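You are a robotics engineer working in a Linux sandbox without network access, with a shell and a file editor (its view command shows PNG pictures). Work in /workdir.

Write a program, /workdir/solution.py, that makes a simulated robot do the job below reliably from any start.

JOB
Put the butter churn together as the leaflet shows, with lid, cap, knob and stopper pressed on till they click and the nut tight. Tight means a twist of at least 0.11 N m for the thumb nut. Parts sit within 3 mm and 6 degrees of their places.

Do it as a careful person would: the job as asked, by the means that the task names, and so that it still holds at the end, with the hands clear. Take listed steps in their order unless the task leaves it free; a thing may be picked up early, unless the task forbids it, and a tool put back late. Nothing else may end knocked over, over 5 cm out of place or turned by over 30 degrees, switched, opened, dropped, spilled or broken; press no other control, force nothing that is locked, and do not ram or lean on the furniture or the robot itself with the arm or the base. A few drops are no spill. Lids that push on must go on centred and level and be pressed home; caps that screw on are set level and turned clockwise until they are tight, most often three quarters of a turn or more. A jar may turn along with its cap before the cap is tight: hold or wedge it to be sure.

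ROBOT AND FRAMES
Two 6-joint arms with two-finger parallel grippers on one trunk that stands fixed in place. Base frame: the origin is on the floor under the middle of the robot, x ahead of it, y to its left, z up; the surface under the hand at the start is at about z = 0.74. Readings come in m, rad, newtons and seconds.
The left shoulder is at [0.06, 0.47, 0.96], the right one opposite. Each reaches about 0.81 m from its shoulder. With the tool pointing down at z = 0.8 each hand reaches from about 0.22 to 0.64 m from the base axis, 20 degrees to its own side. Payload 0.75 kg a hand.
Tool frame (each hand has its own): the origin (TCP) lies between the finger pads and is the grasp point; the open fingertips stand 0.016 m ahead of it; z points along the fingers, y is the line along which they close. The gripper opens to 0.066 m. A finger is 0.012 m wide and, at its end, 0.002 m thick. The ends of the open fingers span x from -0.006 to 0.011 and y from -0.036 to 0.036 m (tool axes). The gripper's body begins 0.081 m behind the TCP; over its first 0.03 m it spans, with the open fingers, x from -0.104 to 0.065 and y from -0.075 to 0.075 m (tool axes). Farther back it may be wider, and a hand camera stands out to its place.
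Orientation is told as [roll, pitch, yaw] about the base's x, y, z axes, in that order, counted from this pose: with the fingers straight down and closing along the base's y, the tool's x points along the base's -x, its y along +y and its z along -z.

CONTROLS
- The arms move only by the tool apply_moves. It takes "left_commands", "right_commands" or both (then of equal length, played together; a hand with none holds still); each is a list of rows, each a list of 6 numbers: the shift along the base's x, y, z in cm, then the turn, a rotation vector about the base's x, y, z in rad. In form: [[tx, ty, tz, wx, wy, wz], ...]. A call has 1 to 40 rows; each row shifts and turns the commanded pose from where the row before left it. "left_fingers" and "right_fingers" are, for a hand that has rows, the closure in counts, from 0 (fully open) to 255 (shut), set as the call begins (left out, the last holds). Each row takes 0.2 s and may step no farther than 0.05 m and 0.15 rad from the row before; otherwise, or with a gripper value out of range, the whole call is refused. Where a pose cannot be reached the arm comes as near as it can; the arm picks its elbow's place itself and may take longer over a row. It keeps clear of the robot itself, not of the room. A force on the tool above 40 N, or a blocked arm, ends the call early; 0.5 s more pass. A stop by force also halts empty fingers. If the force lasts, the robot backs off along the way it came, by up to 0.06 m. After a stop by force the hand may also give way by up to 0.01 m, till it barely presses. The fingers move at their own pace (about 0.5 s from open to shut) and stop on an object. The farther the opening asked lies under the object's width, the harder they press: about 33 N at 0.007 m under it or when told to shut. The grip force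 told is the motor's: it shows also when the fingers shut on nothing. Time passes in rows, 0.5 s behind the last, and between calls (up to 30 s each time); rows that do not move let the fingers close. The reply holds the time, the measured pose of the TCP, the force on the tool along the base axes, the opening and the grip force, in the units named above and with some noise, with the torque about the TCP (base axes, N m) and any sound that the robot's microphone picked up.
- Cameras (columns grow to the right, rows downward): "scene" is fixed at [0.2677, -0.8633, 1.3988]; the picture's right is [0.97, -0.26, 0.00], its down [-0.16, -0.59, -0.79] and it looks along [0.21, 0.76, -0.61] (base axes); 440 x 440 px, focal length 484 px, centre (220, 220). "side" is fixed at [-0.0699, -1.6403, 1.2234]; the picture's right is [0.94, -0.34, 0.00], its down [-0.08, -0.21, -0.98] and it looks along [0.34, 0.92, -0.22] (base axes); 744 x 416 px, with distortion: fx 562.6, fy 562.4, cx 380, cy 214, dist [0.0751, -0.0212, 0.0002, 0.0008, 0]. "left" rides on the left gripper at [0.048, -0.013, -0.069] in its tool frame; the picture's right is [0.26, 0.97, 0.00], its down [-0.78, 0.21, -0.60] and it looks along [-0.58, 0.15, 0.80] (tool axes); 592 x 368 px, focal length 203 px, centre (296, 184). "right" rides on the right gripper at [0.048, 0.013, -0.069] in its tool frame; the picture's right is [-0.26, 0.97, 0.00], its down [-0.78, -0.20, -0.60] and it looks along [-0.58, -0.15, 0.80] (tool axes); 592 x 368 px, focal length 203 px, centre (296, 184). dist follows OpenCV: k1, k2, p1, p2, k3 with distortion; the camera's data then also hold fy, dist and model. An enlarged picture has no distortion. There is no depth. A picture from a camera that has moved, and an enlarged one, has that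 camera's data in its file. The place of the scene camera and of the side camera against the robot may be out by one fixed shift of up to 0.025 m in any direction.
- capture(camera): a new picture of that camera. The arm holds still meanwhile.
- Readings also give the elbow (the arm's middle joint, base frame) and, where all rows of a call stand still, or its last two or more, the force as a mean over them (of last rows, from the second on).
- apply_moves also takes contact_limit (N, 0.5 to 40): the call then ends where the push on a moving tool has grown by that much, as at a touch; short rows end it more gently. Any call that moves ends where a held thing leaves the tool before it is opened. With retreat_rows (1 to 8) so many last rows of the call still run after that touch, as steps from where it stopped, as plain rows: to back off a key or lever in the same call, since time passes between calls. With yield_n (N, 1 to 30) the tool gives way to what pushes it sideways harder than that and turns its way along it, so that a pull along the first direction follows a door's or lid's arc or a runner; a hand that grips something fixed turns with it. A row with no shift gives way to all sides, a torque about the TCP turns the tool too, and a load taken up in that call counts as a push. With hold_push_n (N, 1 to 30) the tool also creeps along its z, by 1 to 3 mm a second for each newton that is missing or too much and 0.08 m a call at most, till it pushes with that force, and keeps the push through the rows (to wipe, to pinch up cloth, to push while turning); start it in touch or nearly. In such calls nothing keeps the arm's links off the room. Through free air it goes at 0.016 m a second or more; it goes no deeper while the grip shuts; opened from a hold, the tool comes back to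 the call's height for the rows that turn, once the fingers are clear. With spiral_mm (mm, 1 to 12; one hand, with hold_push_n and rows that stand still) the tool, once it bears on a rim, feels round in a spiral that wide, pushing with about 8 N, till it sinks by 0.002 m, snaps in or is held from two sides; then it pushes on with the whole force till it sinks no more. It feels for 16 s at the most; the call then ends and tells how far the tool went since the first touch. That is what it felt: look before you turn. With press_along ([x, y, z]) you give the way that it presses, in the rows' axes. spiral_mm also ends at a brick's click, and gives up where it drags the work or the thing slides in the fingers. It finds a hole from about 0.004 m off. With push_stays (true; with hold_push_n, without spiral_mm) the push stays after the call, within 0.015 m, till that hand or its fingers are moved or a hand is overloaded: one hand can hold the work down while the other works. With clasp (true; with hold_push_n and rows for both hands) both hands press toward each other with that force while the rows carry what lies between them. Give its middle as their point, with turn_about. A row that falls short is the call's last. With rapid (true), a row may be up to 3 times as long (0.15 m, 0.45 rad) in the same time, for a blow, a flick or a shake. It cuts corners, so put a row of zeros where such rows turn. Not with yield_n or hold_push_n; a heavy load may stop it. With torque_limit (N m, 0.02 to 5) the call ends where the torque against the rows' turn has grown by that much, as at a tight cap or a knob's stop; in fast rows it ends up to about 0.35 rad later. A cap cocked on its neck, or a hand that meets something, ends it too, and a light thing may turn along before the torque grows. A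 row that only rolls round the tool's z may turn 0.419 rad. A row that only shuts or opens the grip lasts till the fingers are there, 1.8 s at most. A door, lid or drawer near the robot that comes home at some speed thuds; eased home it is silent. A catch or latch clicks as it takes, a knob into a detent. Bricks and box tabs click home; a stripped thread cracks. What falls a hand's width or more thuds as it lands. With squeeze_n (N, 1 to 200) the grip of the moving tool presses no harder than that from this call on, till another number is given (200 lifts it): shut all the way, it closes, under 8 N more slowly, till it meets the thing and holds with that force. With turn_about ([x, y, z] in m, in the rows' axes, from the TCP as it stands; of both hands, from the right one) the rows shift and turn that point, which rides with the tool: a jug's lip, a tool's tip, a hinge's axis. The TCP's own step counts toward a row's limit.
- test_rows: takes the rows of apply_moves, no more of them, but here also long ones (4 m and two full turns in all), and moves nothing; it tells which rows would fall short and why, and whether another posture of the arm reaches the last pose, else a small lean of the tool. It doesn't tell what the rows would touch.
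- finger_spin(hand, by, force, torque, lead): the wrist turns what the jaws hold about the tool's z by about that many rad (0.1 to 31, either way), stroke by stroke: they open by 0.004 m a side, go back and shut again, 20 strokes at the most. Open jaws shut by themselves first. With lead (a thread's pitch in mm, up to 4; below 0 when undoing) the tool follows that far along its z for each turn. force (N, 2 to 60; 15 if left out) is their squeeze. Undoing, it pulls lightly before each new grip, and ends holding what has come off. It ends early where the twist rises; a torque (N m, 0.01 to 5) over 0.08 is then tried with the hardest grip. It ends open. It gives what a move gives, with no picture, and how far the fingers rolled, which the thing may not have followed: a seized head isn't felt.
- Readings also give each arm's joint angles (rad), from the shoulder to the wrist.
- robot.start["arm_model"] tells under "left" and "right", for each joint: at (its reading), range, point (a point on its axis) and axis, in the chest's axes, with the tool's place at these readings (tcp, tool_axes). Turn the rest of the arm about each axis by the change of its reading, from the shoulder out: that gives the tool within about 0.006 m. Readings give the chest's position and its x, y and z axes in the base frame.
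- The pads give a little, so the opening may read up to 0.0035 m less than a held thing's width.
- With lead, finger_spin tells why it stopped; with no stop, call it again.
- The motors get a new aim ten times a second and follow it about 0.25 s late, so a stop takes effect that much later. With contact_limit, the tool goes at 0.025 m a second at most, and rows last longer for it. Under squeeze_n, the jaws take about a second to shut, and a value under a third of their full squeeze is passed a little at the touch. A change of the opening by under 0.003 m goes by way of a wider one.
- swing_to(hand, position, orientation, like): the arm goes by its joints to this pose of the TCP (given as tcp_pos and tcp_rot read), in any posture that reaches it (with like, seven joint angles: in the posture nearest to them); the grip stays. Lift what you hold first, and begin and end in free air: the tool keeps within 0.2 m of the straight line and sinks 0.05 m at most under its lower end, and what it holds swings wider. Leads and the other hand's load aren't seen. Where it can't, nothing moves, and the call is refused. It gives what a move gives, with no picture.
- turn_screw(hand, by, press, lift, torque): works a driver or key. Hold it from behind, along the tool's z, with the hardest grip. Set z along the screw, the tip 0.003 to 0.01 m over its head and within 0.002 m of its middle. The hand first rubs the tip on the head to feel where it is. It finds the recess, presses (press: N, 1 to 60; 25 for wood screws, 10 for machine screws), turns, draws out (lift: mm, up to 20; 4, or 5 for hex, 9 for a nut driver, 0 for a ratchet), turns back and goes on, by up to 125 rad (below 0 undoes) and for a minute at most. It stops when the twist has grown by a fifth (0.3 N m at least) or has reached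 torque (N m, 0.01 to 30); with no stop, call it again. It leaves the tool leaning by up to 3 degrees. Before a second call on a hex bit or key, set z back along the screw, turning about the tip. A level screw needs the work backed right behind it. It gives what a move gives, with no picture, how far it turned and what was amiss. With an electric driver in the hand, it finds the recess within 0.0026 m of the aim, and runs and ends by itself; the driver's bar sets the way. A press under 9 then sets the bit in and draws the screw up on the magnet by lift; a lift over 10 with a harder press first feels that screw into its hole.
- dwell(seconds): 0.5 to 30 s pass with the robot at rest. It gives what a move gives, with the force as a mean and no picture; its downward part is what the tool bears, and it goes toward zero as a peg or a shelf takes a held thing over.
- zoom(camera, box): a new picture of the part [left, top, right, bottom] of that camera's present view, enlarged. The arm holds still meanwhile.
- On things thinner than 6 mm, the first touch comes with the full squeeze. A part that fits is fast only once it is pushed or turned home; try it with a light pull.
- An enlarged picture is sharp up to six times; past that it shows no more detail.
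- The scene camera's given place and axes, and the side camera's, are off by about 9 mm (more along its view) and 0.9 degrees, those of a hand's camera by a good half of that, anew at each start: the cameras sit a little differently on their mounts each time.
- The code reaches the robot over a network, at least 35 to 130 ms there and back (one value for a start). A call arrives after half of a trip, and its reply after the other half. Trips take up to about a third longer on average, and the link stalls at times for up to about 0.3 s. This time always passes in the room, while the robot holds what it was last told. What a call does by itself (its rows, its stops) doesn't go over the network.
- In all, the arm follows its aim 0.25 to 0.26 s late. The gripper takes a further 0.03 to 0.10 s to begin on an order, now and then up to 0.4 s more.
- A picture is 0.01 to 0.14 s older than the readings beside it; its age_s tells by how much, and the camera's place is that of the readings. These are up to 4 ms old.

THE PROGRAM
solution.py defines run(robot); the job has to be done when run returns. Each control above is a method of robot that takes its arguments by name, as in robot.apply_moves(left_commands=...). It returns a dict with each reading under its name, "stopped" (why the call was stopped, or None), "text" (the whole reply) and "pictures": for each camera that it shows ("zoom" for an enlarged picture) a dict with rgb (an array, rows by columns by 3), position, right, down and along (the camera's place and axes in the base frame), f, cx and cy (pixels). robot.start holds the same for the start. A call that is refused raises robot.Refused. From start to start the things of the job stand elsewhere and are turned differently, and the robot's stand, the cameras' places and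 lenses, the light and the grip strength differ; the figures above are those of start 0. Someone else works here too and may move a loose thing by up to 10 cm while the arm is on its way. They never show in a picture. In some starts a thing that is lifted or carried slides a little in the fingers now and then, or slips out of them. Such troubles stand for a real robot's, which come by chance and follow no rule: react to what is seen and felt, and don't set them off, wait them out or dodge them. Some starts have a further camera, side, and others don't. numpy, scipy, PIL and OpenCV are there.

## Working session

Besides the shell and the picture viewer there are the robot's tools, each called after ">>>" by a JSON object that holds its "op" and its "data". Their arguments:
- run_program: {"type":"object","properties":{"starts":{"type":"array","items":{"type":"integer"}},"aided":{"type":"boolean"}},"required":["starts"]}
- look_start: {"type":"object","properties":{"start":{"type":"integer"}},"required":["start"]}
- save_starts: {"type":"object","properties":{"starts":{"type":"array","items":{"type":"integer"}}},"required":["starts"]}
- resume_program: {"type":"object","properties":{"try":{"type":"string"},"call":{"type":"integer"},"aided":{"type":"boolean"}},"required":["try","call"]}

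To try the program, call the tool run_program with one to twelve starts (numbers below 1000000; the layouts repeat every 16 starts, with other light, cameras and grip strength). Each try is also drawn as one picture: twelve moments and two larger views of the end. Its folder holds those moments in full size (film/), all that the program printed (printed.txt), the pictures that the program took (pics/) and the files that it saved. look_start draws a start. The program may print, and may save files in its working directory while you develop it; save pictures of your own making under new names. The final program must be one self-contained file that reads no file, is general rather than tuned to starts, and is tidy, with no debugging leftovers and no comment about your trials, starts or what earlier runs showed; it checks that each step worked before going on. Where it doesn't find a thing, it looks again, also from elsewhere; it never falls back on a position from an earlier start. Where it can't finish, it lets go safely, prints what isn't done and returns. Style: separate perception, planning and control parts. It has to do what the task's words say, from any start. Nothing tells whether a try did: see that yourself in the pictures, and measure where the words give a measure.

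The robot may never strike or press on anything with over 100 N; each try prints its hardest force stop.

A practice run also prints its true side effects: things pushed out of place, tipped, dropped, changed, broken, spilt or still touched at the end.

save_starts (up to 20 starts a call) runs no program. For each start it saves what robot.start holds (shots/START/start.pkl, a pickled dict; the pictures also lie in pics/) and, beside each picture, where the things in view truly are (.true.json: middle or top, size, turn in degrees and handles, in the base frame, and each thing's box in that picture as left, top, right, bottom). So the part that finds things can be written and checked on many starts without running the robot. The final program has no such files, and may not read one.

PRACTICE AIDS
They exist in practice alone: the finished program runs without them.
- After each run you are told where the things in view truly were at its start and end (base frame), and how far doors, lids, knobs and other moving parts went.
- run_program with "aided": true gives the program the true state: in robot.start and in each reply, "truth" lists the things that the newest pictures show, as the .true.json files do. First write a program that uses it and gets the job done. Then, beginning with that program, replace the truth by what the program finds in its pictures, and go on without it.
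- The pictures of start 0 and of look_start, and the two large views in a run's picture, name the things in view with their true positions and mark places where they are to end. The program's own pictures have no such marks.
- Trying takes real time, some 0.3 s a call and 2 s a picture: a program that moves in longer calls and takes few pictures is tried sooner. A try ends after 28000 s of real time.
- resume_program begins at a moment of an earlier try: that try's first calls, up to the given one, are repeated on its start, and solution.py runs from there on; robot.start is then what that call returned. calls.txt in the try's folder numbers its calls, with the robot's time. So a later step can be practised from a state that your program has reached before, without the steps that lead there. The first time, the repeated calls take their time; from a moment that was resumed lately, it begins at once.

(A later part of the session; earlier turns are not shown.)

```bash
cd /workdir; cat src/c2_search.py src/c3_eye.py src/c_fit.py
```

```text
# The merit from which a fit counts as the part, and that from which no other stance or place is tried.
FOUND, LIKELY, SURE = 0.27, 0.42, 0.55

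# Hue in degrees, its tolerance, and the least and greatest saturation of each coloured material.
HUES = {"red": (0, 14, 0.36, 1.0), "blue": (213, 22, 0.42, 1.0), "green": (138, 35, 0.22, 1.0),
        "wood": (28, 10, 0.33, 0.78), "brass": (42, 13, 0.62, 1.0), "ivory": (36, 22, 0.10, 0.36)}


def ramp(values, low, high):
    return np.clip((values - low) / (high - low), 0, 1)


def material_maps(rgb):
    """For each material, how well each pixel's colour suits it."""
    hue, saturation, value = cv2.split(cv2.cvtColor(rgb.astype(np.float32) / 255, cv2.COLOR_RGB2HSV))
    maps = {name: ramp(np.abs(wrap(hue - middle, 360)), 1.5 * width, 0.7 * width) * ramp(value, 0.06, 0.14)
            * ramp(saturation, low - 0.06, low + 0.04) * ramp(saturation, high + 0.1, high)
            for name, (middle, width, low, high) in HUES.items()}
    maps["ivory"] *= ramp(value, 0.25, 0.45)
    maps["black"] = ramp(value, 0.36, 0.2) * ramp(saturation * value, 0.12, 0.05)
    maps["steel"] = ramp(saturation, 0.35, 0.2) * ramp(value, 0.12, 0.25)
    return np.array([maps[name] for name in MATERIALS])


def direction_maps(view):
    """For each of eight directions, how clear an edge with that normal lies near each pixel."""
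    across, down = (cv2.Sobel(view.blurred(0.7), cv2.CV_32F, *order) / 4 for order in ((1, 0), (0, 1)))
    xx, yy, xy = (np.mean(a * b, axis=2) for a, b in ((across, across), (down, down), (across, down)))
    power, angle = np.hypot(xx - yy, 2 * xy), np.arctan2(2 * xy, xx - yy) / 2
    clear = power / (power + max(0.05, 2.5 * np.sqrt(np.median(power))) ** 2)
    maps = [(clear * np.cos(angle - k * np.pi / 8) ** 12).astype(np.float32) for k in range(8)]
    return np.array([0.5 * m + 0.5 * cv2.dilate(m, np.ones((3, 3))) for m in maps])


def aimed(view, point, scale, half):
    """The view turned toward a point, at so many pixels per metre there and so many to each side."""
    rotation = turn_onto(view.camera[:3, 2], point - view.eye) @ view.camera[:3, :3]
    f = scale * norm(point - view.eye)
    source, target = (np.array([[a, 0, c[0]], [0, a, c[1]], [0, 0, 1]])
                      for a, c in ((view.f, view.centre), (f, (half, half))))
    warp = source @ view.camera[:3, :3].T @ rotation @ np.linalg.inv(target)
    smooth = cv2.GaussianBlur(view.rgb, (0, 0), max(0.3, 0.4 * view.scale(point) / scale))
    rgb = cv2.warpPerspective(smooth, warp, (2 * half + 1,) * 2, flags=cv2.INTER_LINEAR | cv2.WARP_INVERSE_MAP,
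                              borderMode=cv2.BORDER_REPLICATE)
    return View({"rgb": rgb, "f": f, "cx": half + 0.5, "cy": half + 0.5}, pose(view.eye, rotation))


def slide(shape, guesses, view, radius, grain):
    """Slides each guessed pose across the view; gives (score, pose) at its best place, best first."""
    outlines = []
    for guess in guesses:
        points, _, _ = view.edges(shape, guess)
        outlines.append(carry(guess, points))
    shown = np.vstack(outlines)
    if len(shown) < 8:
        return []
    middle = (shown.min(axis=0) + shown.max(axis=0)) / 2
    scale = min(1 / grain, view.scale(middle))
    travel = int(radius * scale) + 1
    size = int(np.linalg.norm(shown - middle, axis=1).max() * scale * 1.3) + 2
    local = aimed(view, middle, scale, travel + size)
    local.screens = view.screens
    maps = np.concatenate([direction_maps(local), material_maps(local.rgb)])
    windows = np.lib.stride_tricks.sliding_window_view(maps, (2 * travel + 1,) * 2, axis=(1, 2))
    offsets = np.hypot(*np.mgrid[-travel:travel + 1, -travel:travel + 1]) / travel
    results = []
    for guess in guesses:
        _, pixels, normals = local.edges(shape, guess)
        spots, materials = shape.patches(carry(inverse(guess), view.eye))
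        seen = local.shows(carry(guess, spots))
        directions = np.round(np.arctan2(normals[:, 1], normals[:, 0]) * 8 / np.pi).astype(int) % 8
        scores = -0.05 * offsets ** 2
        for weight, layers, places in ((0.7, directions, pixels),
                                       (0.3, 8 + materials[seen], local.project(carry(guess, spots[seen])))):
            some = np.random.default_rng(0).permutation(len(layers))[:300]
            if len(some):
                columns, rows = np.clip(np.round(places[some]).astype(int) - travel, 0, 2 * size).T
                scores = scores + weight * windows[layers[some], rows, columns].mean(axis=0)
        row, column = np.unravel_index(np.argmax(scores), scores.shape)
        ray = local.ray(local.centre + (column - travel, row - travel))
        results.append((scores[row, column], turned_about(guess, turn_onto(middle - view.eye, ray), view.eye)))
    return sorted(results, key=lambda result: -result[0])


class Survey:
    """A view spread out on a level, in which the patches that may be parts are picked out."""

    STEP = 2 * MM

    def __init__(self, view, middle, radius):
        offsets = np.arange(-radius, radius, self.STEP)
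        self.view = view
        self.points = np.dstack([*np.meshgrid(middle[0] + offsets, middle[1] + offsets),
                                 np.full((len(offsets),) * 2, middle[2])])
        self.free = view.shows(self.points.reshape(-1, 3)).reshape(self.points.shape[:2])
        smooth = cv2.GaussianBlur(view.rgb, (0, 0), max(0.4, 0.3 * view.scale(middle) * self.STEP))
        rgb = cv2.remap(smooth, view.project(self.points).astype(np.float32), None, cv2.INTER_LINEAR,
                        borderMode=cv2.BORDER_REPLICATE)
        self.materials = dict(zip(MATERIALS, material_maps(rgb)))
        tones, ground = (np.log(image + 20.0) for image in (rgb, cv2.medianBlur(rgb, 35)))
        self.contrast = ramp(np.abs(tones - ground).max(axis=2), 0.04, 0.2)

    def patches(self, part):
        """The places where the part's mark may be, as (strength, point), likeliest first."""
        suits = self.materials[part.material]
        if part.material in ("ivory", "steel"):
            suits = (0.3 + 0.7 * np.maximum(suits, 0.6 * self.materials["steel"])) * self.contrast
        suits = suits * ndimage.binary_erosion(self.free, iterations=2)
        inner, outer = (cv2.GaussianBlur(suits.astype(np.float32), (0, 0), share * part.mark[1] / self.STEP,
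                                         borderType=cv2.BORDER_CONSTANT) for share in (0.6, 1.3))
        strength = inner - outer
        peaks = (strength > 0.07) & (strength == ndimage.maximum_filter(strength, int(3 * part.mark[1] / self.STEP)))
        level = self.points[0, 0, 2] + part.mark[0] - 0.01
        return sorted(((float(value), self.view.on_level(self.view.project(point), level))
                       for value, point in zip(strength[peaks], self.points[peaks])), key=lambda patch: -patch[0])

    def share(self, material, points):
        """How much of the ground at the points is of a material."""
        cells = np.round((np.asarray(points)[:, :2] - self.points[0, 0, :2]) / self.STEP).astype(int)
        columns, rows = np.clip(cells, 0, len(self.free) - 1).T
        free = self.free[rows, columns]
        return float(self.materials[material][rows, columns][free].mean()) if free.any() else 0.0


def standing_poses(part, point):
    """The part upright, turned every way, with its mark at a point."""
    return [spun(angle, point - Z * part.mark[0]) for angle in np.arange(0, part.period or DEG, 10 * DEG)]


def spun_poses(part, frame):
    """The part turned a little either way."""
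    return [frame @ spun(k * 2.5 * DEG) for k in ((0, -1, 1, -2, 2, -3, 3) if part.period else (0,))]


def leaning_poses(part, frame, angles, count=6):
    """The part tipped about its mark by these angles (degrees) in all directions."""
    pivot = carry(frame, Z * part.mark[0])
    return [turned_about(frame, turn(way * angle * DEG), pivot) for angle in angles for way in circle(count)]


def fallen_poses(part, point):
    """The part on its side, with its mark over a point that was found for it standing."""
    spins = np.arange(0, part.period or DEG, 45 * DEG)
    poses = [frame for spin in spins
             for frame in leaning_poses(part, spun(spin, point - Z * part.mark[0]), [part.lies], 24)]
    return [shifted(frame, Z * (point[2] - part.mark[0] - part.lowest(frame))) for frame in poses]


def colour_share(shape, frame, view):
    """How well the picture's colours agree with the shape's materials."""
    spots, materials = shape.patches(carry(inverse(frame), view.eye))
    spots = carry(frame, spots)
    seen = view.shows(spots)
    if not seen.any():
        return 0.5
    pixels = view.project(spots[seen]).astype(np.float32)[None]
    colours = cv2.remap(cv2.blur(view.rgb, (3, 3)), pixels, None, cv2.INTER_LINEAR)
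    return float(material_maps(colours)[materials[seen], 0, np.arange(seen.sum())].mean())


def best_fit(shape, guesses, view, radius, freedom, depths=(0,), keep=4):
    """Searches a view round the guesses, nearer and farther too, and fits the likeliest."""
    size = float(np.ptp(shape.creases[:, :3], axis=0).max())
    grain = float(np.clip(size / 50, 0.4 * MM, 1.3 * MM))
    middle = shape.creases[:, :3].mean(axis=0)
    guesses = [shifted(guess, unit(carry(guess, middle) - view.eye) * depth) for guess in guesses for depth in depths]
    if size > 0.11 and radius > 0.007:
        middle_guess = guesses[len(guesses) // 2]
        guesses += [shifted(middle_guess, way * share * radius) for share in (0.4, 0.8) for way in circle(8)]
    best = Fit(guesses[0])
    for _, guess in slide(shape, guesses, view, radius, grain)[:keep]:
        fit = fit_pose(shape, guess, [view], max(3.5 * grain, 2 * MM), freedom)
        fit.colour = colour_share(shape, fit.frame, view)
        if fit.merit > best.merit:
            best = fit
    return rocked(shape, best, view, freedom) if size > 0.07 and freedom[1] > 0.03 else best


def rocked(shape, fit, view, freedom):
    """A tall or wide thing can fit at its foot and miss at its top: tries it leaning each way."""
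    for lap in range(3):
        start = fit
        for way in circle(6) @ turn(Z * lap):
            other = fit_pose(shape, start.frame @ pose(rotation=turn(way * 2 * DEG)), [view], 3 * MM, freedom)
            if other.score > fit.score + 0.01 and other.count > 0.8 * fit.count:
                fit = other
        if fit is start:
            break
    fit.colour = colour_share(shape, fit.frame, view)
    return fit


class HandCamera:
    """The camera on one hand. It measures its own place from the fingers, and the hand's true lean from
    things known to stand upright, so that it can tell where the fingers truly point."""

    def __init__(self, robot, arm):
        self.robot, self.arm = robot, arm
        self.blank = View(robot.start["pictures"][arm.hand])
        self.given = inverse(arm.tool) @ self.blank.camera
        self.mount = self.given.copy()
        self.lean = np.zeros(3)

    def twist(self, point):
        return turn(turn(Z * self.arm.body.bearing(point)) @ self.lean)

    def true(self, tool):
        return pose(tool[:3, 3], self.twist(tool[:3, 3]) @ tool[:3, :3])

    def as_read(self, hand):
        return pose(hand[:3, 3], self.twist(hand[:3, 3]).T @ hand[:3, :3])

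    @property
    def hand(self):
        return self.true(self.arm.tool)

    def view(self, points=None, margin=0.0, screens=()):
        """A new picture, enlarged to the given points and a margin round them."""
        self.blank.camera = self.hand @ self.mount
        picture = take_picture(self.robot, self.arm.hand, self.blank, points, margin)
        self.arm.notice(camera_pose(picture) @ inverse(self.given))
        hand = self.hand
        view = View(picture, hand @ self.mount, [(jaws(self.arm.width), hand), *screens])
        view.hand = hand
        return view

    def locate(self, shape, guesses, radius, freedom=(10 * MM, 0.08, 0.2), depths=(0,), screens=(), keep=4):
        """Finds a shape within a radius of the guesses, and looks closer where that pays."""
        corners = shape.creases[::5, :3]
        view = self.view(np.vstack([carry(guess, corners) for guess in guesses]), radius, screens)
        fit = best_fit(shape, guesses, view, radius, freedom, depths, keep)
        if fit.merit > 0.15 and radius > 0.25 * np.ptp(corners, axis=0).max():
            view = self.view(carry(fit.frame, corners), 3 * MM, screens)
            fit = best_fit(shape, [fit.frame], view, 3 * MM, freedom, (-2 * MM, 0, 2 * MM), 2)
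        fit.hand = view.hand
        SHOW(view, shape, fit)  #dev
        return fit

    def track(self, shape, frame, screens=(), freedom=(3 * MM, 0.004, 0.003)):
        """Follows a shape whose turn is known and whose place is nearly so, even where little of it shows."""
        view = self.view(carry(frame, shape.creases[::5, :3]), 4 * MM, screens)
        fit = max((fit_pose(shape, frame, [view], search * MM, freedom) for search in (1.5, 4)), key=lambda f: f.score)
        fit.colour, fit.hand = colour_share(shape, fit.frame, view), view.hand
        SHOW(view, shape, fit)  #dev
        return fit

    def foresee(self, shape, frame, hand, screens=(), point=(0, 0, 0)):
        """How uncertain a point of a shape would be if it were measured with the hand in a pose."""
        self.blank.camera, self.blank.screens = hand @ self.mount, [(jaws(self.arm.width), hand), *screens]
        points, _, normals = self.blank.edges(shape, frame)
        _, rates = edge_misses(self.blank, frame, points, normals, 0.0)
        prior = np.diag(1 / np.repeat((20 * MM, 0.03, 0.1), (3, 2, 1)) ** 2)
        return Fit(frame, spread_of_pose=np.linalg.inv(rates.T @ rates + prior)).doubt(point)

    def level(self, fit, gain=1.0):
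        """Learns the hand's lean from a thing that stands upright; moves the fit to match."""
        correction = turn(gain * turn_vector(turn_onto(fit.frame[:3, 2], Z)))
        pivot = fit.hand[:3, 3]
        self.lean = turn(-Z * self.arm.body.bearing(pivot)) @ turn_vector(correction @ self.twist(pivot))
        fit.frame, fit.hand = (turned_about(frame, correction, pivot) for frame in (fit.frame, fit.hand))

    def finger_views(self):
        """The fingers as they stand, wide and enlarged, in the tool's frame."""
        tips = carry(self.hand, [FINGERTIP + Y * side * self.arm.width / 2 for side in (-1, 1)])
        views = [self.view(), self.view(tips, 0.018)]
        for view in views:
            view.camera, view.screens = self.given, []
        return [(jaws(self.arm.width), view) for view in views]

    def calibrate(self, sights):
        shapes, views = map(list, zip(*sights))
        guesses = [pose(unit(FINGERTIP - self.given[:3, 3]) * depth) for depth in np.arange(-14, 15, 4) * MM]
        fit = max((fit_pose(shapes, guess, views, 3 * MM, (6 * MM, 0.01, 0.01), pose())
                   for _, guess in slide(shapes[0], guesses, views[0], 0.016, 0.5 * MM)[:3]), key=lambda f: f.score)
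        self.mount = inverse(fit.frame) @ self.given
        log('calib', self.arm.hand, round(fit.score, 2), fit.frame[:3, 3] * 1e3, turn_vector(fit.frame[:3, :3]) / DEG)  #dev
        return fit.score > 0.55


def take_picture(robot, camera, wide, points=None, margin=0.0):
    """The camera's whole picture, or the part of it that holds the points."""
    if points is not None:
        points = np.asarray(points)
        pixels = wide.project(points)
        border = (margin * (1.0 + 0.5 * np.linalg.norm(pixels - wide.centre, axis=1) / wide.f)
                  * np.array([wide.scale(point) for point in points]))[:, None]
        low, high = (np.clip(corner, 0, wide.size) for corner in
                     ((pixels - border).min(axis=0), (pixels + border).max(axis=0)))
        share = max(np.max((high - low) / wide.size), 1 / 6)
        if share < 0.85:
            half = wide.size * share / 2
            middle = np.clip((low + high) / 2, half, wide.size - half)
            box = [int(round(v)) for v in (*(middle - half), *(middle + half))]
            return robot.zoom(camera=camera, box=box)["pictures"]["zoom"]
    return robot.capture(camera=camera)["pictures"][camera]
# =============================================================================
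# Perception
# =============================================================================

class View:
    """A picture with the pose of its camera and the things that stand in its way."""

    def __init__(self, picture, camera=None, screens=()):
        self.rgb = picture["rgb"]
        self.f, self.centre = picture["f"], np.array([picture["cx"], picture["cy"]]) - 0.5
        self.camera = camera_pose(picture) if camera is None else camera
        self.screens = list(screens)
        self.size = np.array(self.rgb.shape[1::-1])
        self.tones = np.log(self.rgb.astype(np.float32) + 20)
        self.blurs = {}

    @property
    def eye(self):
        return self.camera[:3, 3]

    def blurred(self, sigma):
        if sigma not in self.blurs:
            self.blurs[sigma] = cv2.GaussianBlur(self.tones, (0, 0), sigma)
        return self.blurs[sigma]

    def project(self, points):
        local = (np.asarray(points) - self.eye) @ self.camera[:3, :3]
        return self.centre + self.f * local[..., :2] / np.maximum(local[..., 2:], 1e-3)

    def ray(self, pixels):
        flat = (np.asarray(pixels, float) - self.centre) / self.f
        return unit(np.concatenate([flat, np.ones_like(flat[..., :1])], axis=-1) @ self.camera[:3, :3].T)

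    def on_level(self, pixels, height):
        rays = self.ray(pixels)
        return self.eye + rays * (height - self.eye[2]) / np.minimum(rays[..., 2:], -1e-3)

    def scale(self, point):
        """Pixels per metre at a point."""
        return self.f / np.maximum((point - self.eye) @ self.camera[:3, 2], 0.02)

    def shows(self, points, margin=3):
        pixels = self.project(points)
        free = np.all((pixels > margin) & (pixels < self.size - 1 - margin), axis=1)
        for shape, frame in self.screens:
            back = inverse(frame)
            free &= ~shape.hides(carry(back, points), carry(back, self.eye))
        return free

    def edges(self, shape, frame):
        """A shape's edge points in its own frame, their pixels and their normals in the picture."""
        points, tangents = shape.outline(carry(inverse(frame), self.eye))
        placed = carry(frame, points)
        pixels = self.project(placed)
        along = self.project(placed + tangents @ frame[:3, :3].T * 1e-4) - pixels
        keep = self.shows(placed) & (np.hypot(*along.T) > 0.15e-4 * self.scale(frame[:3, 3]))
        return points[keep], pixels[keep], unit(along[keep])[:, ::-1] * [1, -1]

    def steps(self, pixels, normals, pace, reach=9, most=4):
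        """Offsets and strengths of the strongest colour steps across each edge point."""
        image = self.blurred(round(max(0.6, 0.55 * pace), 1))
        offsets = np.arange(-reach - 2, reach + 3) * pace
        across = pixels[:, None] + offsets[None, :, None] * normals[:, None]
        aside = (normals[:, ::-1] * [1, -1])[:, None] * max(pace, 1.2)
        lines = [cv2.remap(image, (across + k * aside).astype(np.float32), None, cv2.INTER_LINEAR,
                           borderMode=cv2.BORDER_REPLICATE) for k in (-1, 0, 1)]
        mean = sum(lines) / 3
        slope = np.sqrt(np.mean((mean[:, 2:] - mean[:, :-2]) ** 2, axis=2))
        sideways = np.sqrt(np.mean((lines[2] - lines[0])[:, 2:-2] ** 2, axis=2)) * pace / max(pace, 1.2)
        left, middle, right = slope[:, :-2], slope[:, 1:-1], slope[:, 2:]
        peak = (middle > left) & (middle >= right) & (middle > 1.3 * sideways)
        faint = max(0.02, 2.5 * np.median(slope.min(axis=1) + np.quantile(slope, 0.3, axis=1)))
        strength = np.where(peak, middle ** 2 / (middle ** 2 + (1.5 * faint) ** 2), 0)
        place = offsets[2:-2] + pace * 0.5 * (left - right) / np.minimum(left - 2 * middle + right, -1e-6) * peak
        best = np.argsort(-middle * peak, axis=1)[:, :most]
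        return np.take_along_axis(place, best, 1), np.take_along_axis(strength, best, 1)


def camera_pose(picture):
    axes = Rotation.from_matrix(np.array([picture["right"], picture["down"], picture["along"]]).T)
    return pose(picture["position"], axes.as_matrix())


class Fit:
    """A fitted pose, the share of the edges that were found, and the pose's uncertainty."""

    def __init__(self, frame, score=0.0, count=0, spread_of_pose=None):
        self.frame, self.score, self.count, self.covariance = frame, score, count, spread_of_pose
        self.colour, self.hand = 0.5, None

    @property
    def merit(self):
        return self.score * (0.5 + 0.5 * self.colour) * min(1.0, self.count / 40)

    def doubt(self, point=(0, 0, 0)):
        """Standard deviation of a point of the thing, in its worst direction."""
        if self.covariance is None:
            return np.inf
        rates = np.hstack([np.eye(3), np.cross(np.eye(3), np.asarray(point, float)).T])
        return float(np.sqrt(np.linalg.eigvalsh(rates @ self.covariance @ rates.T)[-1]))


def fit_pose(shape, guess, views, search=2 * MM, freedom=(20 * MM, 0.3, 0.3), anchor=None):
    """Moves a shape from a guess until its edges lie on the pictures' edges.

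    freedom says how far the place, the lean and the spin may differ from the anchor's.
    A thing that changes between the views has a list of shapes.
    """
    shapes = shape if isinstance(shape, list) else [shape] * len(views)
    frame, anchor = guess.copy(), guess if anchor is None else anchor
    stiffness = np.diag(1 / np.repeat(freedom, (3, 2, 1)) ** 2)
    finest = min(1 / view.scale(frame[:3, 3]) for view in views)
    widths = [search]
    while widths[-1] > 3.5 * finest:
        widths.append(widths[-1] * 0.55)
    for width in widths + [widths[-1]]:
        matches = []
        for view, shown in zip(views, shapes):
            points, pixels, normals = view.edges(shown, frame)
            scales = view.scale(carry(frame, points))
            near = scales > 1.45 * scales.min(initial=np.inf)
            for group in (near, ~near):
                if group.sum() >= 8:
                    scale = scales[group].mean()
                    offsets, strengths = view.steps(pixels[group], normals[group], max(0.8, width * scale / 7))
                    found = np.sum(pixels[group] * normals[group], axis=1)[:, None] + offsets
                    matches.append((view, points[group], normals[group], found, strengths,
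                                    max(0.7, width * scale / 4), scale))
        if not matches:
            return Fit(guess)
        linear = [(*edge_misses(view, frame, points, normals, found), strengths, sigma)
                  for view, points, normals, found, strengths, sigma, _ in matches]
        homeward = np.r_[frame[:3, :3].T @ (anchor[:3, 3] - frame[:3, 3]),
                         turn_vector(frame[:3, :3].T @ anchor[:3, :3])]
        step = np.zeros(6)
        for ease in (1.6, 1.2, 1.0, 0.8):
            normal, pull = stiffness.copy(), stiffness @ homeward
            for misses, rates, strengths, sigma in linear:
                likely = strengths * np.exp(-0.5 * ((misses - (rates @ step)[:, None]) / (sigma * ease)) ** 2)
                weights = likely / (likely.sum(axis=1, keepdims=True) + 0.15) / (sigma * ease) ** 2
                normal += rates.T @ (rates * weights.sum(axis=1)[:, None])
                pull += rates.T @ np.sum(weights * misses, axis=1)
            step = np.linalg.solve(normal, pull)
        frame = frame @ pose(step[:3], turn(step[3:]))
    hits = []
    for view, points, normals, found, strengths, _, scale in matches:
        misses, _ = edge_misses(view, frame, points, normals, found)
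        hits.append(np.max(strengths * np.exp(-0.5 * (misses / max(0.9, 0.18 * MM * scale)) ** 2), axis=1))
    hits = np.concatenate(hits)
    return Fit(frame, float(hits.mean()), len(hits), np.linalg.inv(normal))


def edge_misses(view, frame, points, normals, found):
    """Pixels from each edge point to its candidates, and how they change with the pose."""
    seen = inverse(view.camera) @ frame
    local = carry(seen, points)
    flat = local[:, :2] / local[:, 2:]
    misses = found - np.sum((view.centre + view.f * flat) * normals, axis=1)[:, None]
    gradient = view.f / local[:, 2:] * np.c_[normals, -np.sum(normals * flat, axis=1)] @ seen[:3, :3]
    return misses, np.hstack([gradient, np.cross(points, gradient)])
```

```bash
cd /workdir; cat src/b_shapes.py src/b2_parts.py src/dev.py
```

```text
# =============================================================================
# Models of the things
# =============================================================================

MATERIALS = ["red", "blue", "green", "wood", "brass", "black", "ivory", "steel"]


class Shape:
    """Creases, round walls and solid cores of a rigid thing. Built in mm, kept in metres.

    A crease sample is a row of: point, tangent, the normals of its two faces,
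    whether it is convex, and how far it lies inside its own core.
    A spot is a row of: point, normal and the number of its material.
    """

    def __init__(self):
        self.creases = np.zeros((0, 14))
        self.spots = np.zeros((0, 7))
        self.walls, self.cylinders, self.blocks = [], [], []

    def crease(self, points, tangents, first, second, convex=True, inset=0.0):
        columns = np.broadcast_arrays(np.asarray(points, float) * MM, tangents, first, second)
        flags = np.tile([convex, inset * MM], (len(columns[0]), 1))
        self.creases = np.vstack([self.creases, np.hstack([*columns, flags])])

    def spot(self, points, normals, material):
        points, normals = np.broadcast_arrays(np.asarray(points, float) * MM, normals)
        number = np.full((len(points), 1), MATERIALS.index(material))
        self.spots = np.vstack([self.spots, np.hstack([points, normals, number])])

    def lathe(self, profile, material=None, at=(0, 0), faint=(), solid=True):
        """A turned form. The (radius, height) profile runs out, up and in again round the material."""
        profile, centre = np.array(profile, float), np.r_[at, 0.0]
        steps = np.diff(profile, axis=0)
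        normals = unit(steps[:, ::-1] * [1, -1])
        for k, (radius, height) in enumerate(profile):
            a, b = max(k - 1, 0), min(k, len(steps) - 1)
            if radius == 0 or k in faint:
                continue
            ring = circle(round(8 * np.sqrt(round(radius))) * 2)
            convex = steps[a, 0] * steps[b, 1] - steps[a, 1] * steps[b, 0] >= 0
            sunk = normals[a, 0] < -0.1 and normals[b, 1] < 0.99
            self.crease(centre + ring * radius + Z * height, np.cross(Z, ring),
                        ring * normals[a, 0] + Z * normals[a, 1], ring * normals[b, 0] + Z * normals[b, 1],
                        convex, 4.0 * sunk)
        for (r0, z0), (r1, z1), normal in zip(profile, profile[1:], normals):
            if z1 > z0:
                self.walls.append(np.array([*at, r0, z0, r1, z1]) * MM)
                if solid:
                    self.cylinders.append(np.array([*at, min(r0, r1) - 0.25, z0, z1]) * MM)
            length = np.hypot(r1 - r0, z1 - z0)
            if material and length > 2.5 and z1 >= z0:
                for share in (0.5,) if length < 9 else (0.25, 0.75):
                    ring = circle(10)
                    self.spot(centre + ring * (r0 + share * (r1 - r0)) + Z * (z0 + share * (z1 - z0)),
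                              ring * normal[0] + Z * normal[1], material)
        return self

    def prism(self, outline, low, high, material=None, hidden=(), step=2.0, hole=False):
        """A convex outline (anticlockwise) drawn up from low to high; hidden sides join other material."""
        corners = np.c_[np.array(outline, float), np.zeros(len(outline))]
        sides = np.roll(corners, -1, axis=0) - corners
        normals = np.cross(unit(sides), Z)
        for k, (corner, side, normal) in enumerate(zip(corners, sides, normals)):
            if k in hidden:
                continue
            along = corner + spread(norm(side), step)[:, None] * side
            self.crease(along + Z * high, unit(side), -normal if hole else normal, Z)
            if hole:
                continue
            self.crease(along + Z * low, unit(side), normal, -Z)
            if (k - 1) % len(corners) not in hidden and normal @ normals[k - 1] < 0.8:
                heights = low + spread(high - low, 1.5 * step) * (high - low)
                self.crease(corner + heights[:, None] * Z, Z, normal, normals[k - 1])
            if material and norm(side) > 8:
                grid = [corner + u * side + Z * (low + v * (high - low)) for u in (0.2, 0.5, 0.8) for v in (0.3, 0.7)]
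                self.spot(grid, normal, material)
        if not hole:
            if material:
                self.spot((corners + corners.mean(axis=0)) / 2 + Z * high, Z, material)
            offsets = np.r_[np.sum(normals * corners, axis=1), high, -low] - 0.12
            self.blocks.append(np.c_[np.vstack([normals, Z, -Z]), offsets * MM])
        return self

    def taper(self, near, far, material=None, step=1.5):
        """A block between two rings of corners; of the far ring's own edges none is drawn."""
        near, far = np.array(near, float), np.array(far, float)
        middle = np.mean([near, far], axis=(0, 1))

        def outward(a, b, c):
            normal = unit(np.cross(b - a, c - a))
            return normal * np.sign(normal @ (a - middle))

        following = np.roll(near, -1, axis=0)
        faces = [outward(*corners) for corners in zip(near, following, far)]
        end = outward(*near[:3])
        for k, face in enumerate(faces):
            for goal, neighbour in ((following[k], end), (far[k], faces[k - 1])):
                edge = goal - near[k]
                self.crease(near[k] + spread(norm(edge), step)[:, None] * edge, unit(edge), face, neighbour)
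        if material:
            self.spot((near + following + far + np.roll(far, -1, axis=0)) / 4, np.array(faces), material)
        return self.solid(np.vstack([near, far]))

    def solid(self, corners):
        planes = np.unique(ConvexHull(corners).equations.round(5), axis=0)
        self.blocks.append(np.c_[planes[:, :3], (-planes[:, 3] - 0.12) * MM])
        return self

    def teeth(self, count, phase, flank, low, high):
        """Gear teeth; the flank is a list of (radius, half width) from root to tip."""
        outline = np.array([(r, -w) for r, w in flank] + [(r, w) for r, w in flank[::-1]])
        for k in range(count):
            rotation = turn(Z * (phase + 2 * np.pi * k / count))[:2, :2]
            self.prism(outline @ rotation.T, low, high, hidden=(len(outline) - 1,), step=3.0)
        return self

    def hides(self, points, eye):
        """Which of the points the shape covers from the eye, both in its own frame."""
        rays = eye - points
        covered = np.zeros(len(points), bool)
        with np.errstate(divide="ignore", invalid="ignore"):
            for x, y, radius, low, high in self.cylinders:
                flat = points[:, :2] - (x, y)
                a, b = np.sum(rays[:, :2] ** 2, axis=1), np.sum(flat * rays[:, :2], axis=1)
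                root = np.sqrt(b * b - a * (np.sum(flat ** 2, axis=1) - radius ** 2))
                ends = (np.array([[low + 0.1 * MM], [high - 0.1 * MM]]) - points[:, 2]) / rays[:, 2]
                enter = np.maximum(np.maximum((-b - root) / a, ends.min(axis=0)), 0)
                covered |= enter < np.minimum(np.minimum((root - b) / a, ends.max(axis=0)), 1)
            for planes in self.blocks:
                rate = planes[:, :3] @ rays.T
                share = (planes[:, 3:] - planes[:, :3] @ points.T) / rate
                covered |= (np.where(rate < 0, share, 0).max(axis=0) < np.where(rate >= 0, share, 1).min(axis=0))
        return covered

    def outline(self, eye):
        """Points and tangents of all edges that show from the eye."""
        rows = self.creases
        rays = unit(eye - rows[:, :3])
        first, second = (np.sum(rays * rows[:, k:k + 3], axis=1) > 0.03 for k in (6, 9))
        keep = np.where(rows[:, 12] > 0, first | second, first & second)
        points, tangents, insets = [rows[keep, :3]], [rows[keep, 3:6]], [rays[keep] * rows[keep, 13:]]
        for x, y, r0, z0, r1, z1 in self.walls:
            flat = eye[:2] - (x, y)
            cosine = (r0 + (r1 - r0) / (z1 - z0) * (eye[2] - z0)) / max(norm(flat), 1e-6)
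            if abs(cosine) > 0.97:
                continue
            for side in (-1, 1):
                out = turn(Z * (heading(flat) + side * np.arccos(cosine)))[:, 0]
                low, high = out * r0 + (x, y, z0), out * r1 + (x, y, z1)
                shares = spread(z1 - z0, max(1.3 * MM, (z1 - z0) / 25))
                points.append(low + shares[:, None] * (high - low))
                tangents.append(np.tile(unit(high - low), (len(shares), 1)))
                insets.append(np.zeros((len(shares), 3)))
        points, tangents, insets = map(np.vstack, (points, tangents, insets))
        seen = ~self.hides(points + insets, eye)
        return points[seen], tangents[seen]

    def patches(self, eye):
        """Points and materials of the spots that show from the eye."""
        rows = self.spots[np.sum(unit(eye - self.spots[:, :3]) * self.spots[:, 3:6], axis=1) > 0.25]
        rows = rows[~self.hides(rows[:, :3], eye)]
        return rows[:, :3], rows[:, 6].astype(int)


def circle(count):
    angles = np.arange(count) * 2 * np.pi / count
    return np.c_[np.cos(angles), np.sin(angles), np.zeros(count)]


def spread(length, step):
    count = max(1, round(length / step))
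    return (np.arange(count) + 0.5) / count


def box(x0, x1, half):
    return np.array([(x0, -half), (x1, -half), (x1, half), (x0, half)])


FULL_OPENING = 0.066
FINGERTIP = np.array([3.0, 0, 16.0]) * MM
TABLE, BOARD = 0.74, 0.748

# Distances in mm: the lid's post and filler from its middle, the crank's pin from the wheel's.
POST, FILLER, CRANK = 38.0, -34.0, 50.7
GEAR_TEETH, WHEEL_TEETH = 12, 26


def finger_ring(z, opening, side):
    """Corners of a finger's section, in mm."""
    back = 16 - z
    near, far, inner, outer = 8 + 0.198 * back, -1.94 - 0.358 * back, 0.101 * back - 0.1, 1.63 + 0.446 * back
    return [(x, side * (opening / MM / 2 + y), z)
            for x, y in ((near, inner), (near, outer), (far, outer), (far, inner))]


def jaws(opening):
    """The two fingers in the tool's frame."""
    shape = Shape()
    for side in (-1, 1):
        shape.taper(finger_ring(16, opening, side), finger_ring(-22, opening, side), "black")
        shape.solid(finger_ring(-21, opening, side) + finger_ring(-42, opening, side))
        shape.solid([(x, side * (opening / MM / 2 + y), z) for y in (6.2, 31) for x, z in
                     ((-24, -41), (20, -39), (26.5, -45), (28, -52), (24, -58), (20, -80), (-25, -80))])
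    return shape


def jar_shape():
    shape = Shape().lathe([(55.5, 1), (55.5, 130), (51.6, 130)], solid=False)
    shape.lathe([(54.1, 0), (42.2, 0)], solid=False)
    return shape.lathe([(11.1, 7.3), (11.1, 23.3), (8.3, 23.3), (5.2, 20.1), (5.2, 8)], "ivory", faint=(4,))


def shaft_end_shape(step):
    """The square and the pin at the top of the paddle."""
    shape = Shape().prism(box(-3.2, 3.2, 3.2), 129.8, 139.3, step=step)
    return shape.lathe([(2.6, 139.3), (2.6, 145.6), (1.7, 147.8), (0, 147.8)])


def paddle_shape():
    shape = shaft_end_shape(1.5).lathe([(0, 0), (3.5, 0), (5, 2), (5, 129.8), (2.5, 129.8)], "steel", faint=(2, 4))
    for k, (low, high) in enumerate([(23.7, 50.7), (57.9, 84.7)] * 2):
        shape.prism(box(6, 41, 2.75) @ turn(Z * k * np.pi / 2)[:2, :2].T, low, high, "wood", step=3.5)
    return shape


def lid_shape():
    shape = Shape().lathe([(48.5, 0), (51, 8.2), (58, 8.2), (58, 14.2), (12, 14.2)], "red", faint=(4,))
    shape.lathe([(11.5, 15.2), (5.3, 15.2), (5.3, 5)], "brass", faint=(2,))
    shape.lathe([(13.9, 14.2), (13.9, 25.8), (10, 25.8), (10, 5)], "red", at=(FILLER, 0), faint=(3,))
    shape.lathe([(11, 14.2), (11, 16.2), (5, 16.2)], "red", at=(POST, 0), faint=(2,))
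    return shape.lathe([(5, 16.2), (5, 47.3), (4, 47.3), (4, 55.5), (3, 57.6), (0, 57.6)], "steel", at=(POST, 0))


def gear_shape():
    shape = Shape().lathe([(0, 0), (9.33, 0), (9.33, 9.5), (5.5, 9.5)], "brass", faint=(3,))
    shape.teeth(GEAR_TEETH, 15 * DEG, [(9.33, 1.3), (12, 1.1), (13.8, 0.4)], 0.1, 9.4)
    return shape.prism(box(-3.55, 3.55, 3.55), 0, 9.5, hole=True)


def wheel_shape():
    shape = Shape().lathe([(0, 0), (23.5, 0), (23.5, 9.6), (11, 9.6), (11, 30.2), (5.35, 30.2), (5.35, 9)],
                          "ivory", faint=(6,))
    shape.teeth(WHEEL_TEETH, 0.0, [(23.5, 1.3), (26, 1.25), (28, 0.35)], 0.2, 9.4)
    shape.prism(box(9, 58.1, 7), 25.6, 29.6, "ivory", hidden=(3,))
    return shape.lathe([(3.4, 29.6), (3.4, 45.1), (2.3, 46.1), (0, 46.1)], "steel", at=(CRANK, 0))


def turned_shape(material, *profile, faint=()):
    return Shape().lathe(profile, material, faint=faint)


class Part:
    """A loose thing: its looks, its bulk as cylinders (x, y, radius, low, high), and how it is held.

    mark is the height and the radius of its most telling patch, which is of the given material.
    The fingertips close on the grip point, along the part's y turned by one of the turns.
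    period is the turn after which it looks the same, 0 for a round thing; lies is its tilt once it has fallen over.
    """

    def __init__(self, name, shape, bulk, material, mark, grip, width, turns=None, period=0.0, lies=None):
        self.name, self.shape, self.material, self.period, self.lies = name, shape, material, period, lies
        self.bulk, self.mark, self.grip = (np.array(values) * MM for values in (bulk, mark, grip))
        self.width = width * MM
        self.turns = ALL_ROUND if turns is None else np.array(turns) * DEG
        self.hull = np.vstack([circle(12 if r < 0.02 else 24) * r + (x, y, z) for x, y, r, low, high in self.bulk
                               for z in np.linspace(low, high, 2 + int((high - low) / 0.03))])
        self.height = self.hull[:, 2].max()
        self.middle = np.array([0, 0, self.height / 2])
        self.size = float(np.ptp(self.hull, axis=0).max())

    def lowest(self, frame):
        return carry(frame, self.hull)[:, 2].min()


JAR = Part("jar", jar_shape(), [(0, 0, 56, 0, 130)], "ivory", (18, 11), (0, 53.7, 108), 4)
PADDLE = Part("paddle", paddle_shape(), [(0, 0, 6, 0, 148), (0, 0, 41, 23, 83)], "wood", (54, 22), (0, 0, 121), 10,
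              period=np.pi, lies=112)
LID = Part("lid", lid_shape(), [(0, 0, 58, 0, 15), (POST, 0, 5, 15, 58), (FILLER, 0, 14, 15, 26)], "red", (14, 50),
           (POST, 0, 32), 10, turns=(90, 270), period=2 * np.pi)
GEAR = Part("gear", gear_shape(), [(0, 0, 14, 0, 9.5)], "brass", (6, 12), (0, 0, 2.5), 27,
            turns=range(0, 360, 30), period=np.pi / 2)
CAP = Part("cap", turned_shape("black", (0, 0), (8, 0), (8, 11), (6, 13), (0, 13)),
           [(0, 0, 8, 0, 13)], "black", (7, 8), (0, 0, 3.5), 16, lies=90)
WHEEL = Part("wheel", wheel_shape(), [(0, 0, 28, 0, 9.5), (0, 0, 11, 9, 30), (22, 0, 7, 25, 30), (36, 0, 7, 25, 30),
                                      (CRANK, 0, 8, 25, 30), (CRANK, 0, 3.4, 30, 46)], "ivory", (12, 26),
             (0, 0, 15), 22, turns=(0, 180), period=2 * np.pi)
NUT = Part("nut", turned_shape("steel", (0, 0), (12.5, 0), (13.5, 1), (13.5, 11), (12.5, 12), (4.35, 12), (4.35, 2),
                               faint=(6,)), [(0, 0, 13.5, 0, 12)], "steel", (7, 13), (0, 0, 4), 26)
KNOB = Part("knob", turned_shape("wood", (0, 0), (9.5, 0), (9.5, 30), (7.5, 32), (0, 32)),
            [(0, 0, 9.5, 0, 32)], "wood", (16, 12), (0, 0, 14), 19, lies=90)
STOPPER = Part("stopper", turned_shape("blue", (0, 0), (8, 0), (9.8, 4), (9.8, 10), (13, 10), (13, 19.9), (11, 22),
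                                       (0, 22), faint=(2,)),
               [(0, 0, 10, 0, 10), (0, 0, 13, 10, 22)], "blue", (14, 13), (0, 0, 12.5), 26, lies=70)
PARTS = [JAR, PADDLE, LID, GEAR, CAP, WHEEL, NUT, KNOB, STOPPER]
SHAFT_END = shaft_end_shape(0.7)

# Where each part's origin belongs: on which other part, and where in that one's frame (mm).
SEATS = {PADDLE: (JAR, (0, 0, 8)), LID: (JAR, (0, 0, 122)), GEAR: (LID, (0, 0, 15.5)), CAP: (LID, (0, 0, 26.1)),
         WHEEL: (LID, (POST, 0, 16.2)), NUT: (LID, (POST, 0, 47.5)), KNOB: (WHEEL, (CRANK, 0, 29.6)),
         STOPPER: (LID, (FILLER, 0, 15.8))}
THREAD_START = 54.4 * MM


def seat_of(part, spin=0.0):
    return spun(spin, np.array(SEATS[part][1]) * MM)




import pickle, time, os, io
np.set_printoptions(suppress=True, linewidth=200, precision=2)
LOG=open('log.txt','w') if os.path.exists('.link') else None
DEV={'n':0,'robot':None,'truth':{},'t':0,'calls':0}
def log(*a): print(f"[{DEV['calls']} {DEV['t']:.0f}s]",*a,file=LOG,flush=True)
class Spy:
    def __init__(s,r): s.r=r; s.start=r.start; s.Refused=r.Refused; DEV['robot']=s; s.note(r.start)
    def note(s,x):
        for t in x.get('truth',[]):
            if 'yaw' in t and 'board' not in t['name']: DEV['truth'][t['name'].split()[-1]]=t
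        DEV['t']=x.get('time',DEV['t'])
        return x
    def __getattr__(s,k):
        f=getattr(s.r,k)
        def g(**kw):
            x=s.note(f(**kw)); DEV['calls']+=1
            if x.get('stopped') or x.get('heard'): log('  >',k,x.get('stopped'),'HEARD',x.get('heard'))
            return x
        return g
def TR(*names):
    for n in names:
        t=DEV['truth'].get(n)
        if t: log('   truth',n,t['centre'],t.get('yaw'),'tilt',t.get('tilt'),t.get('foot_top_z'))
def TD(part,frame):
    t=DEV['truth'].get(part.name)
    if not t: return ''
    c=carry(frame,part.middle+(X*.0153 if part is WHEEL else 0))
    return f"err{((c-t['centre'])*1e3).round().astype(int)} T{t.get('tilt')}"
def SHOW(view,shape,fit):
    DEV['n']+=1
    if not LOG: return
    im=(255*(view.rgb/255.)**.8).astype(np.uint8)
    _,px,n=view.edges(shape,fit.frame)
    for p,m in zip(px,n):
        t=np.array([m[1],-m[0]])*1.2
        cv2.line(im,tuple(((p-t)*16).round().astype(int)),tuple(((p+t)*16).round().astype(int)),(255,0,255),1,cv2.LINE_AA,4)
    cv2.putText(im,f"{DEV['n']} c{DEV['calls']} s{fit.score:.2f} c{fit.colour:.2f} n{fit.count}",(4,im.shape[0]-6),0,.6,(255,255,0),2)
    cv2.imwrite(f"v{DEV['n']:03d}.jpg",im[...,::-1],[1,80])
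    if DEV.get('keep'): pickle.dump((view.rgb,view.f,view.centre,view.camera,view.screens and [(s.__dict__,f) for s,f in view.screens],shape.__dict__,fit.frame,fit.score),open(f"v{DEV['n']:03d}.pkl",'wb'))
def SURVEY(s):
    if LOG: cv2.imwrite(f"s{DEV['calls']:03d}.jpg",s.view.rgb[...,::-1],[1,85]); log('survey',s.points.mean(axis=(0,1)),f"free {s.free.mean():.2f}")
def fmt(T): return f"{(T[:3,3]*1e3).round(1)} tilt {angle_between(T[:3,2],Z)/DEG:.1f} yaw {heading(T[:3,0])/DEG:.1f}"
BYNAME={p.name:p for p in PARTS}
class Pick(pickle.Pickler):
    def persistent_id(s,o): return o.name if isinstance(o,Part) else None
class Unpick(pickle.Unpickler):
    def persistent_load(s,n): return BYNAME[n]
def checkpoint(name,job):
    st={'room':job.room.__dict__,'dev':{k:DEV[k] for k in('truth','calls','n')},'start':dict(DEV['robot'].start),'clicks':job.link.clicks,
        'job':{k:v for k,v in job.__dict__.items() if k not in('link','room','hands','scout','worker')},'worker':job.hands.index(job.worker),
        'H':[dict(arm={a:b for a,b in h.arm.__dict__.items() if a not in('robot','body')},mount=h.camera.mount,lean=h.camera.lean,part=h.part,held=h.held) for h in job.hands]}
    Pick(open(f'ck_{name}.pkl','wb')).dump(st); log('CHECKPOINT',name,'call',DEV['calls'],f'cpu {time.process_time():.0f}')
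def DEVJOB(job,robot):
    if RESUME:
        st=Unpick(open(RESUME,'rb')).load(); robot.start=st['start']; DEV.update(st['dev']); job=Job(robot)
        job.room.__dict__.update(st['room']); job.__dict__.update(st['job']); job.link.clicks=st['clicks']; job.worker=job.hands[st['worker']]
        for h,d in zip(job.hands,st['H']):
            h.arm.__dict__.update(d['arm']); h.camera.mount=d['mount']; h.camera.lean=d['lean']; h.part=d['part']; h.held=d['held']
        job.prepare=lambda:None
    if UNTIL=='survey': job.work=lambda:job.attempt(job.prepare); job.withdraw=lambda:None
    return job
def FINAL(job): log('END',[p.name for p in job.done],f'cpu {time.process_time():.0f}')
```

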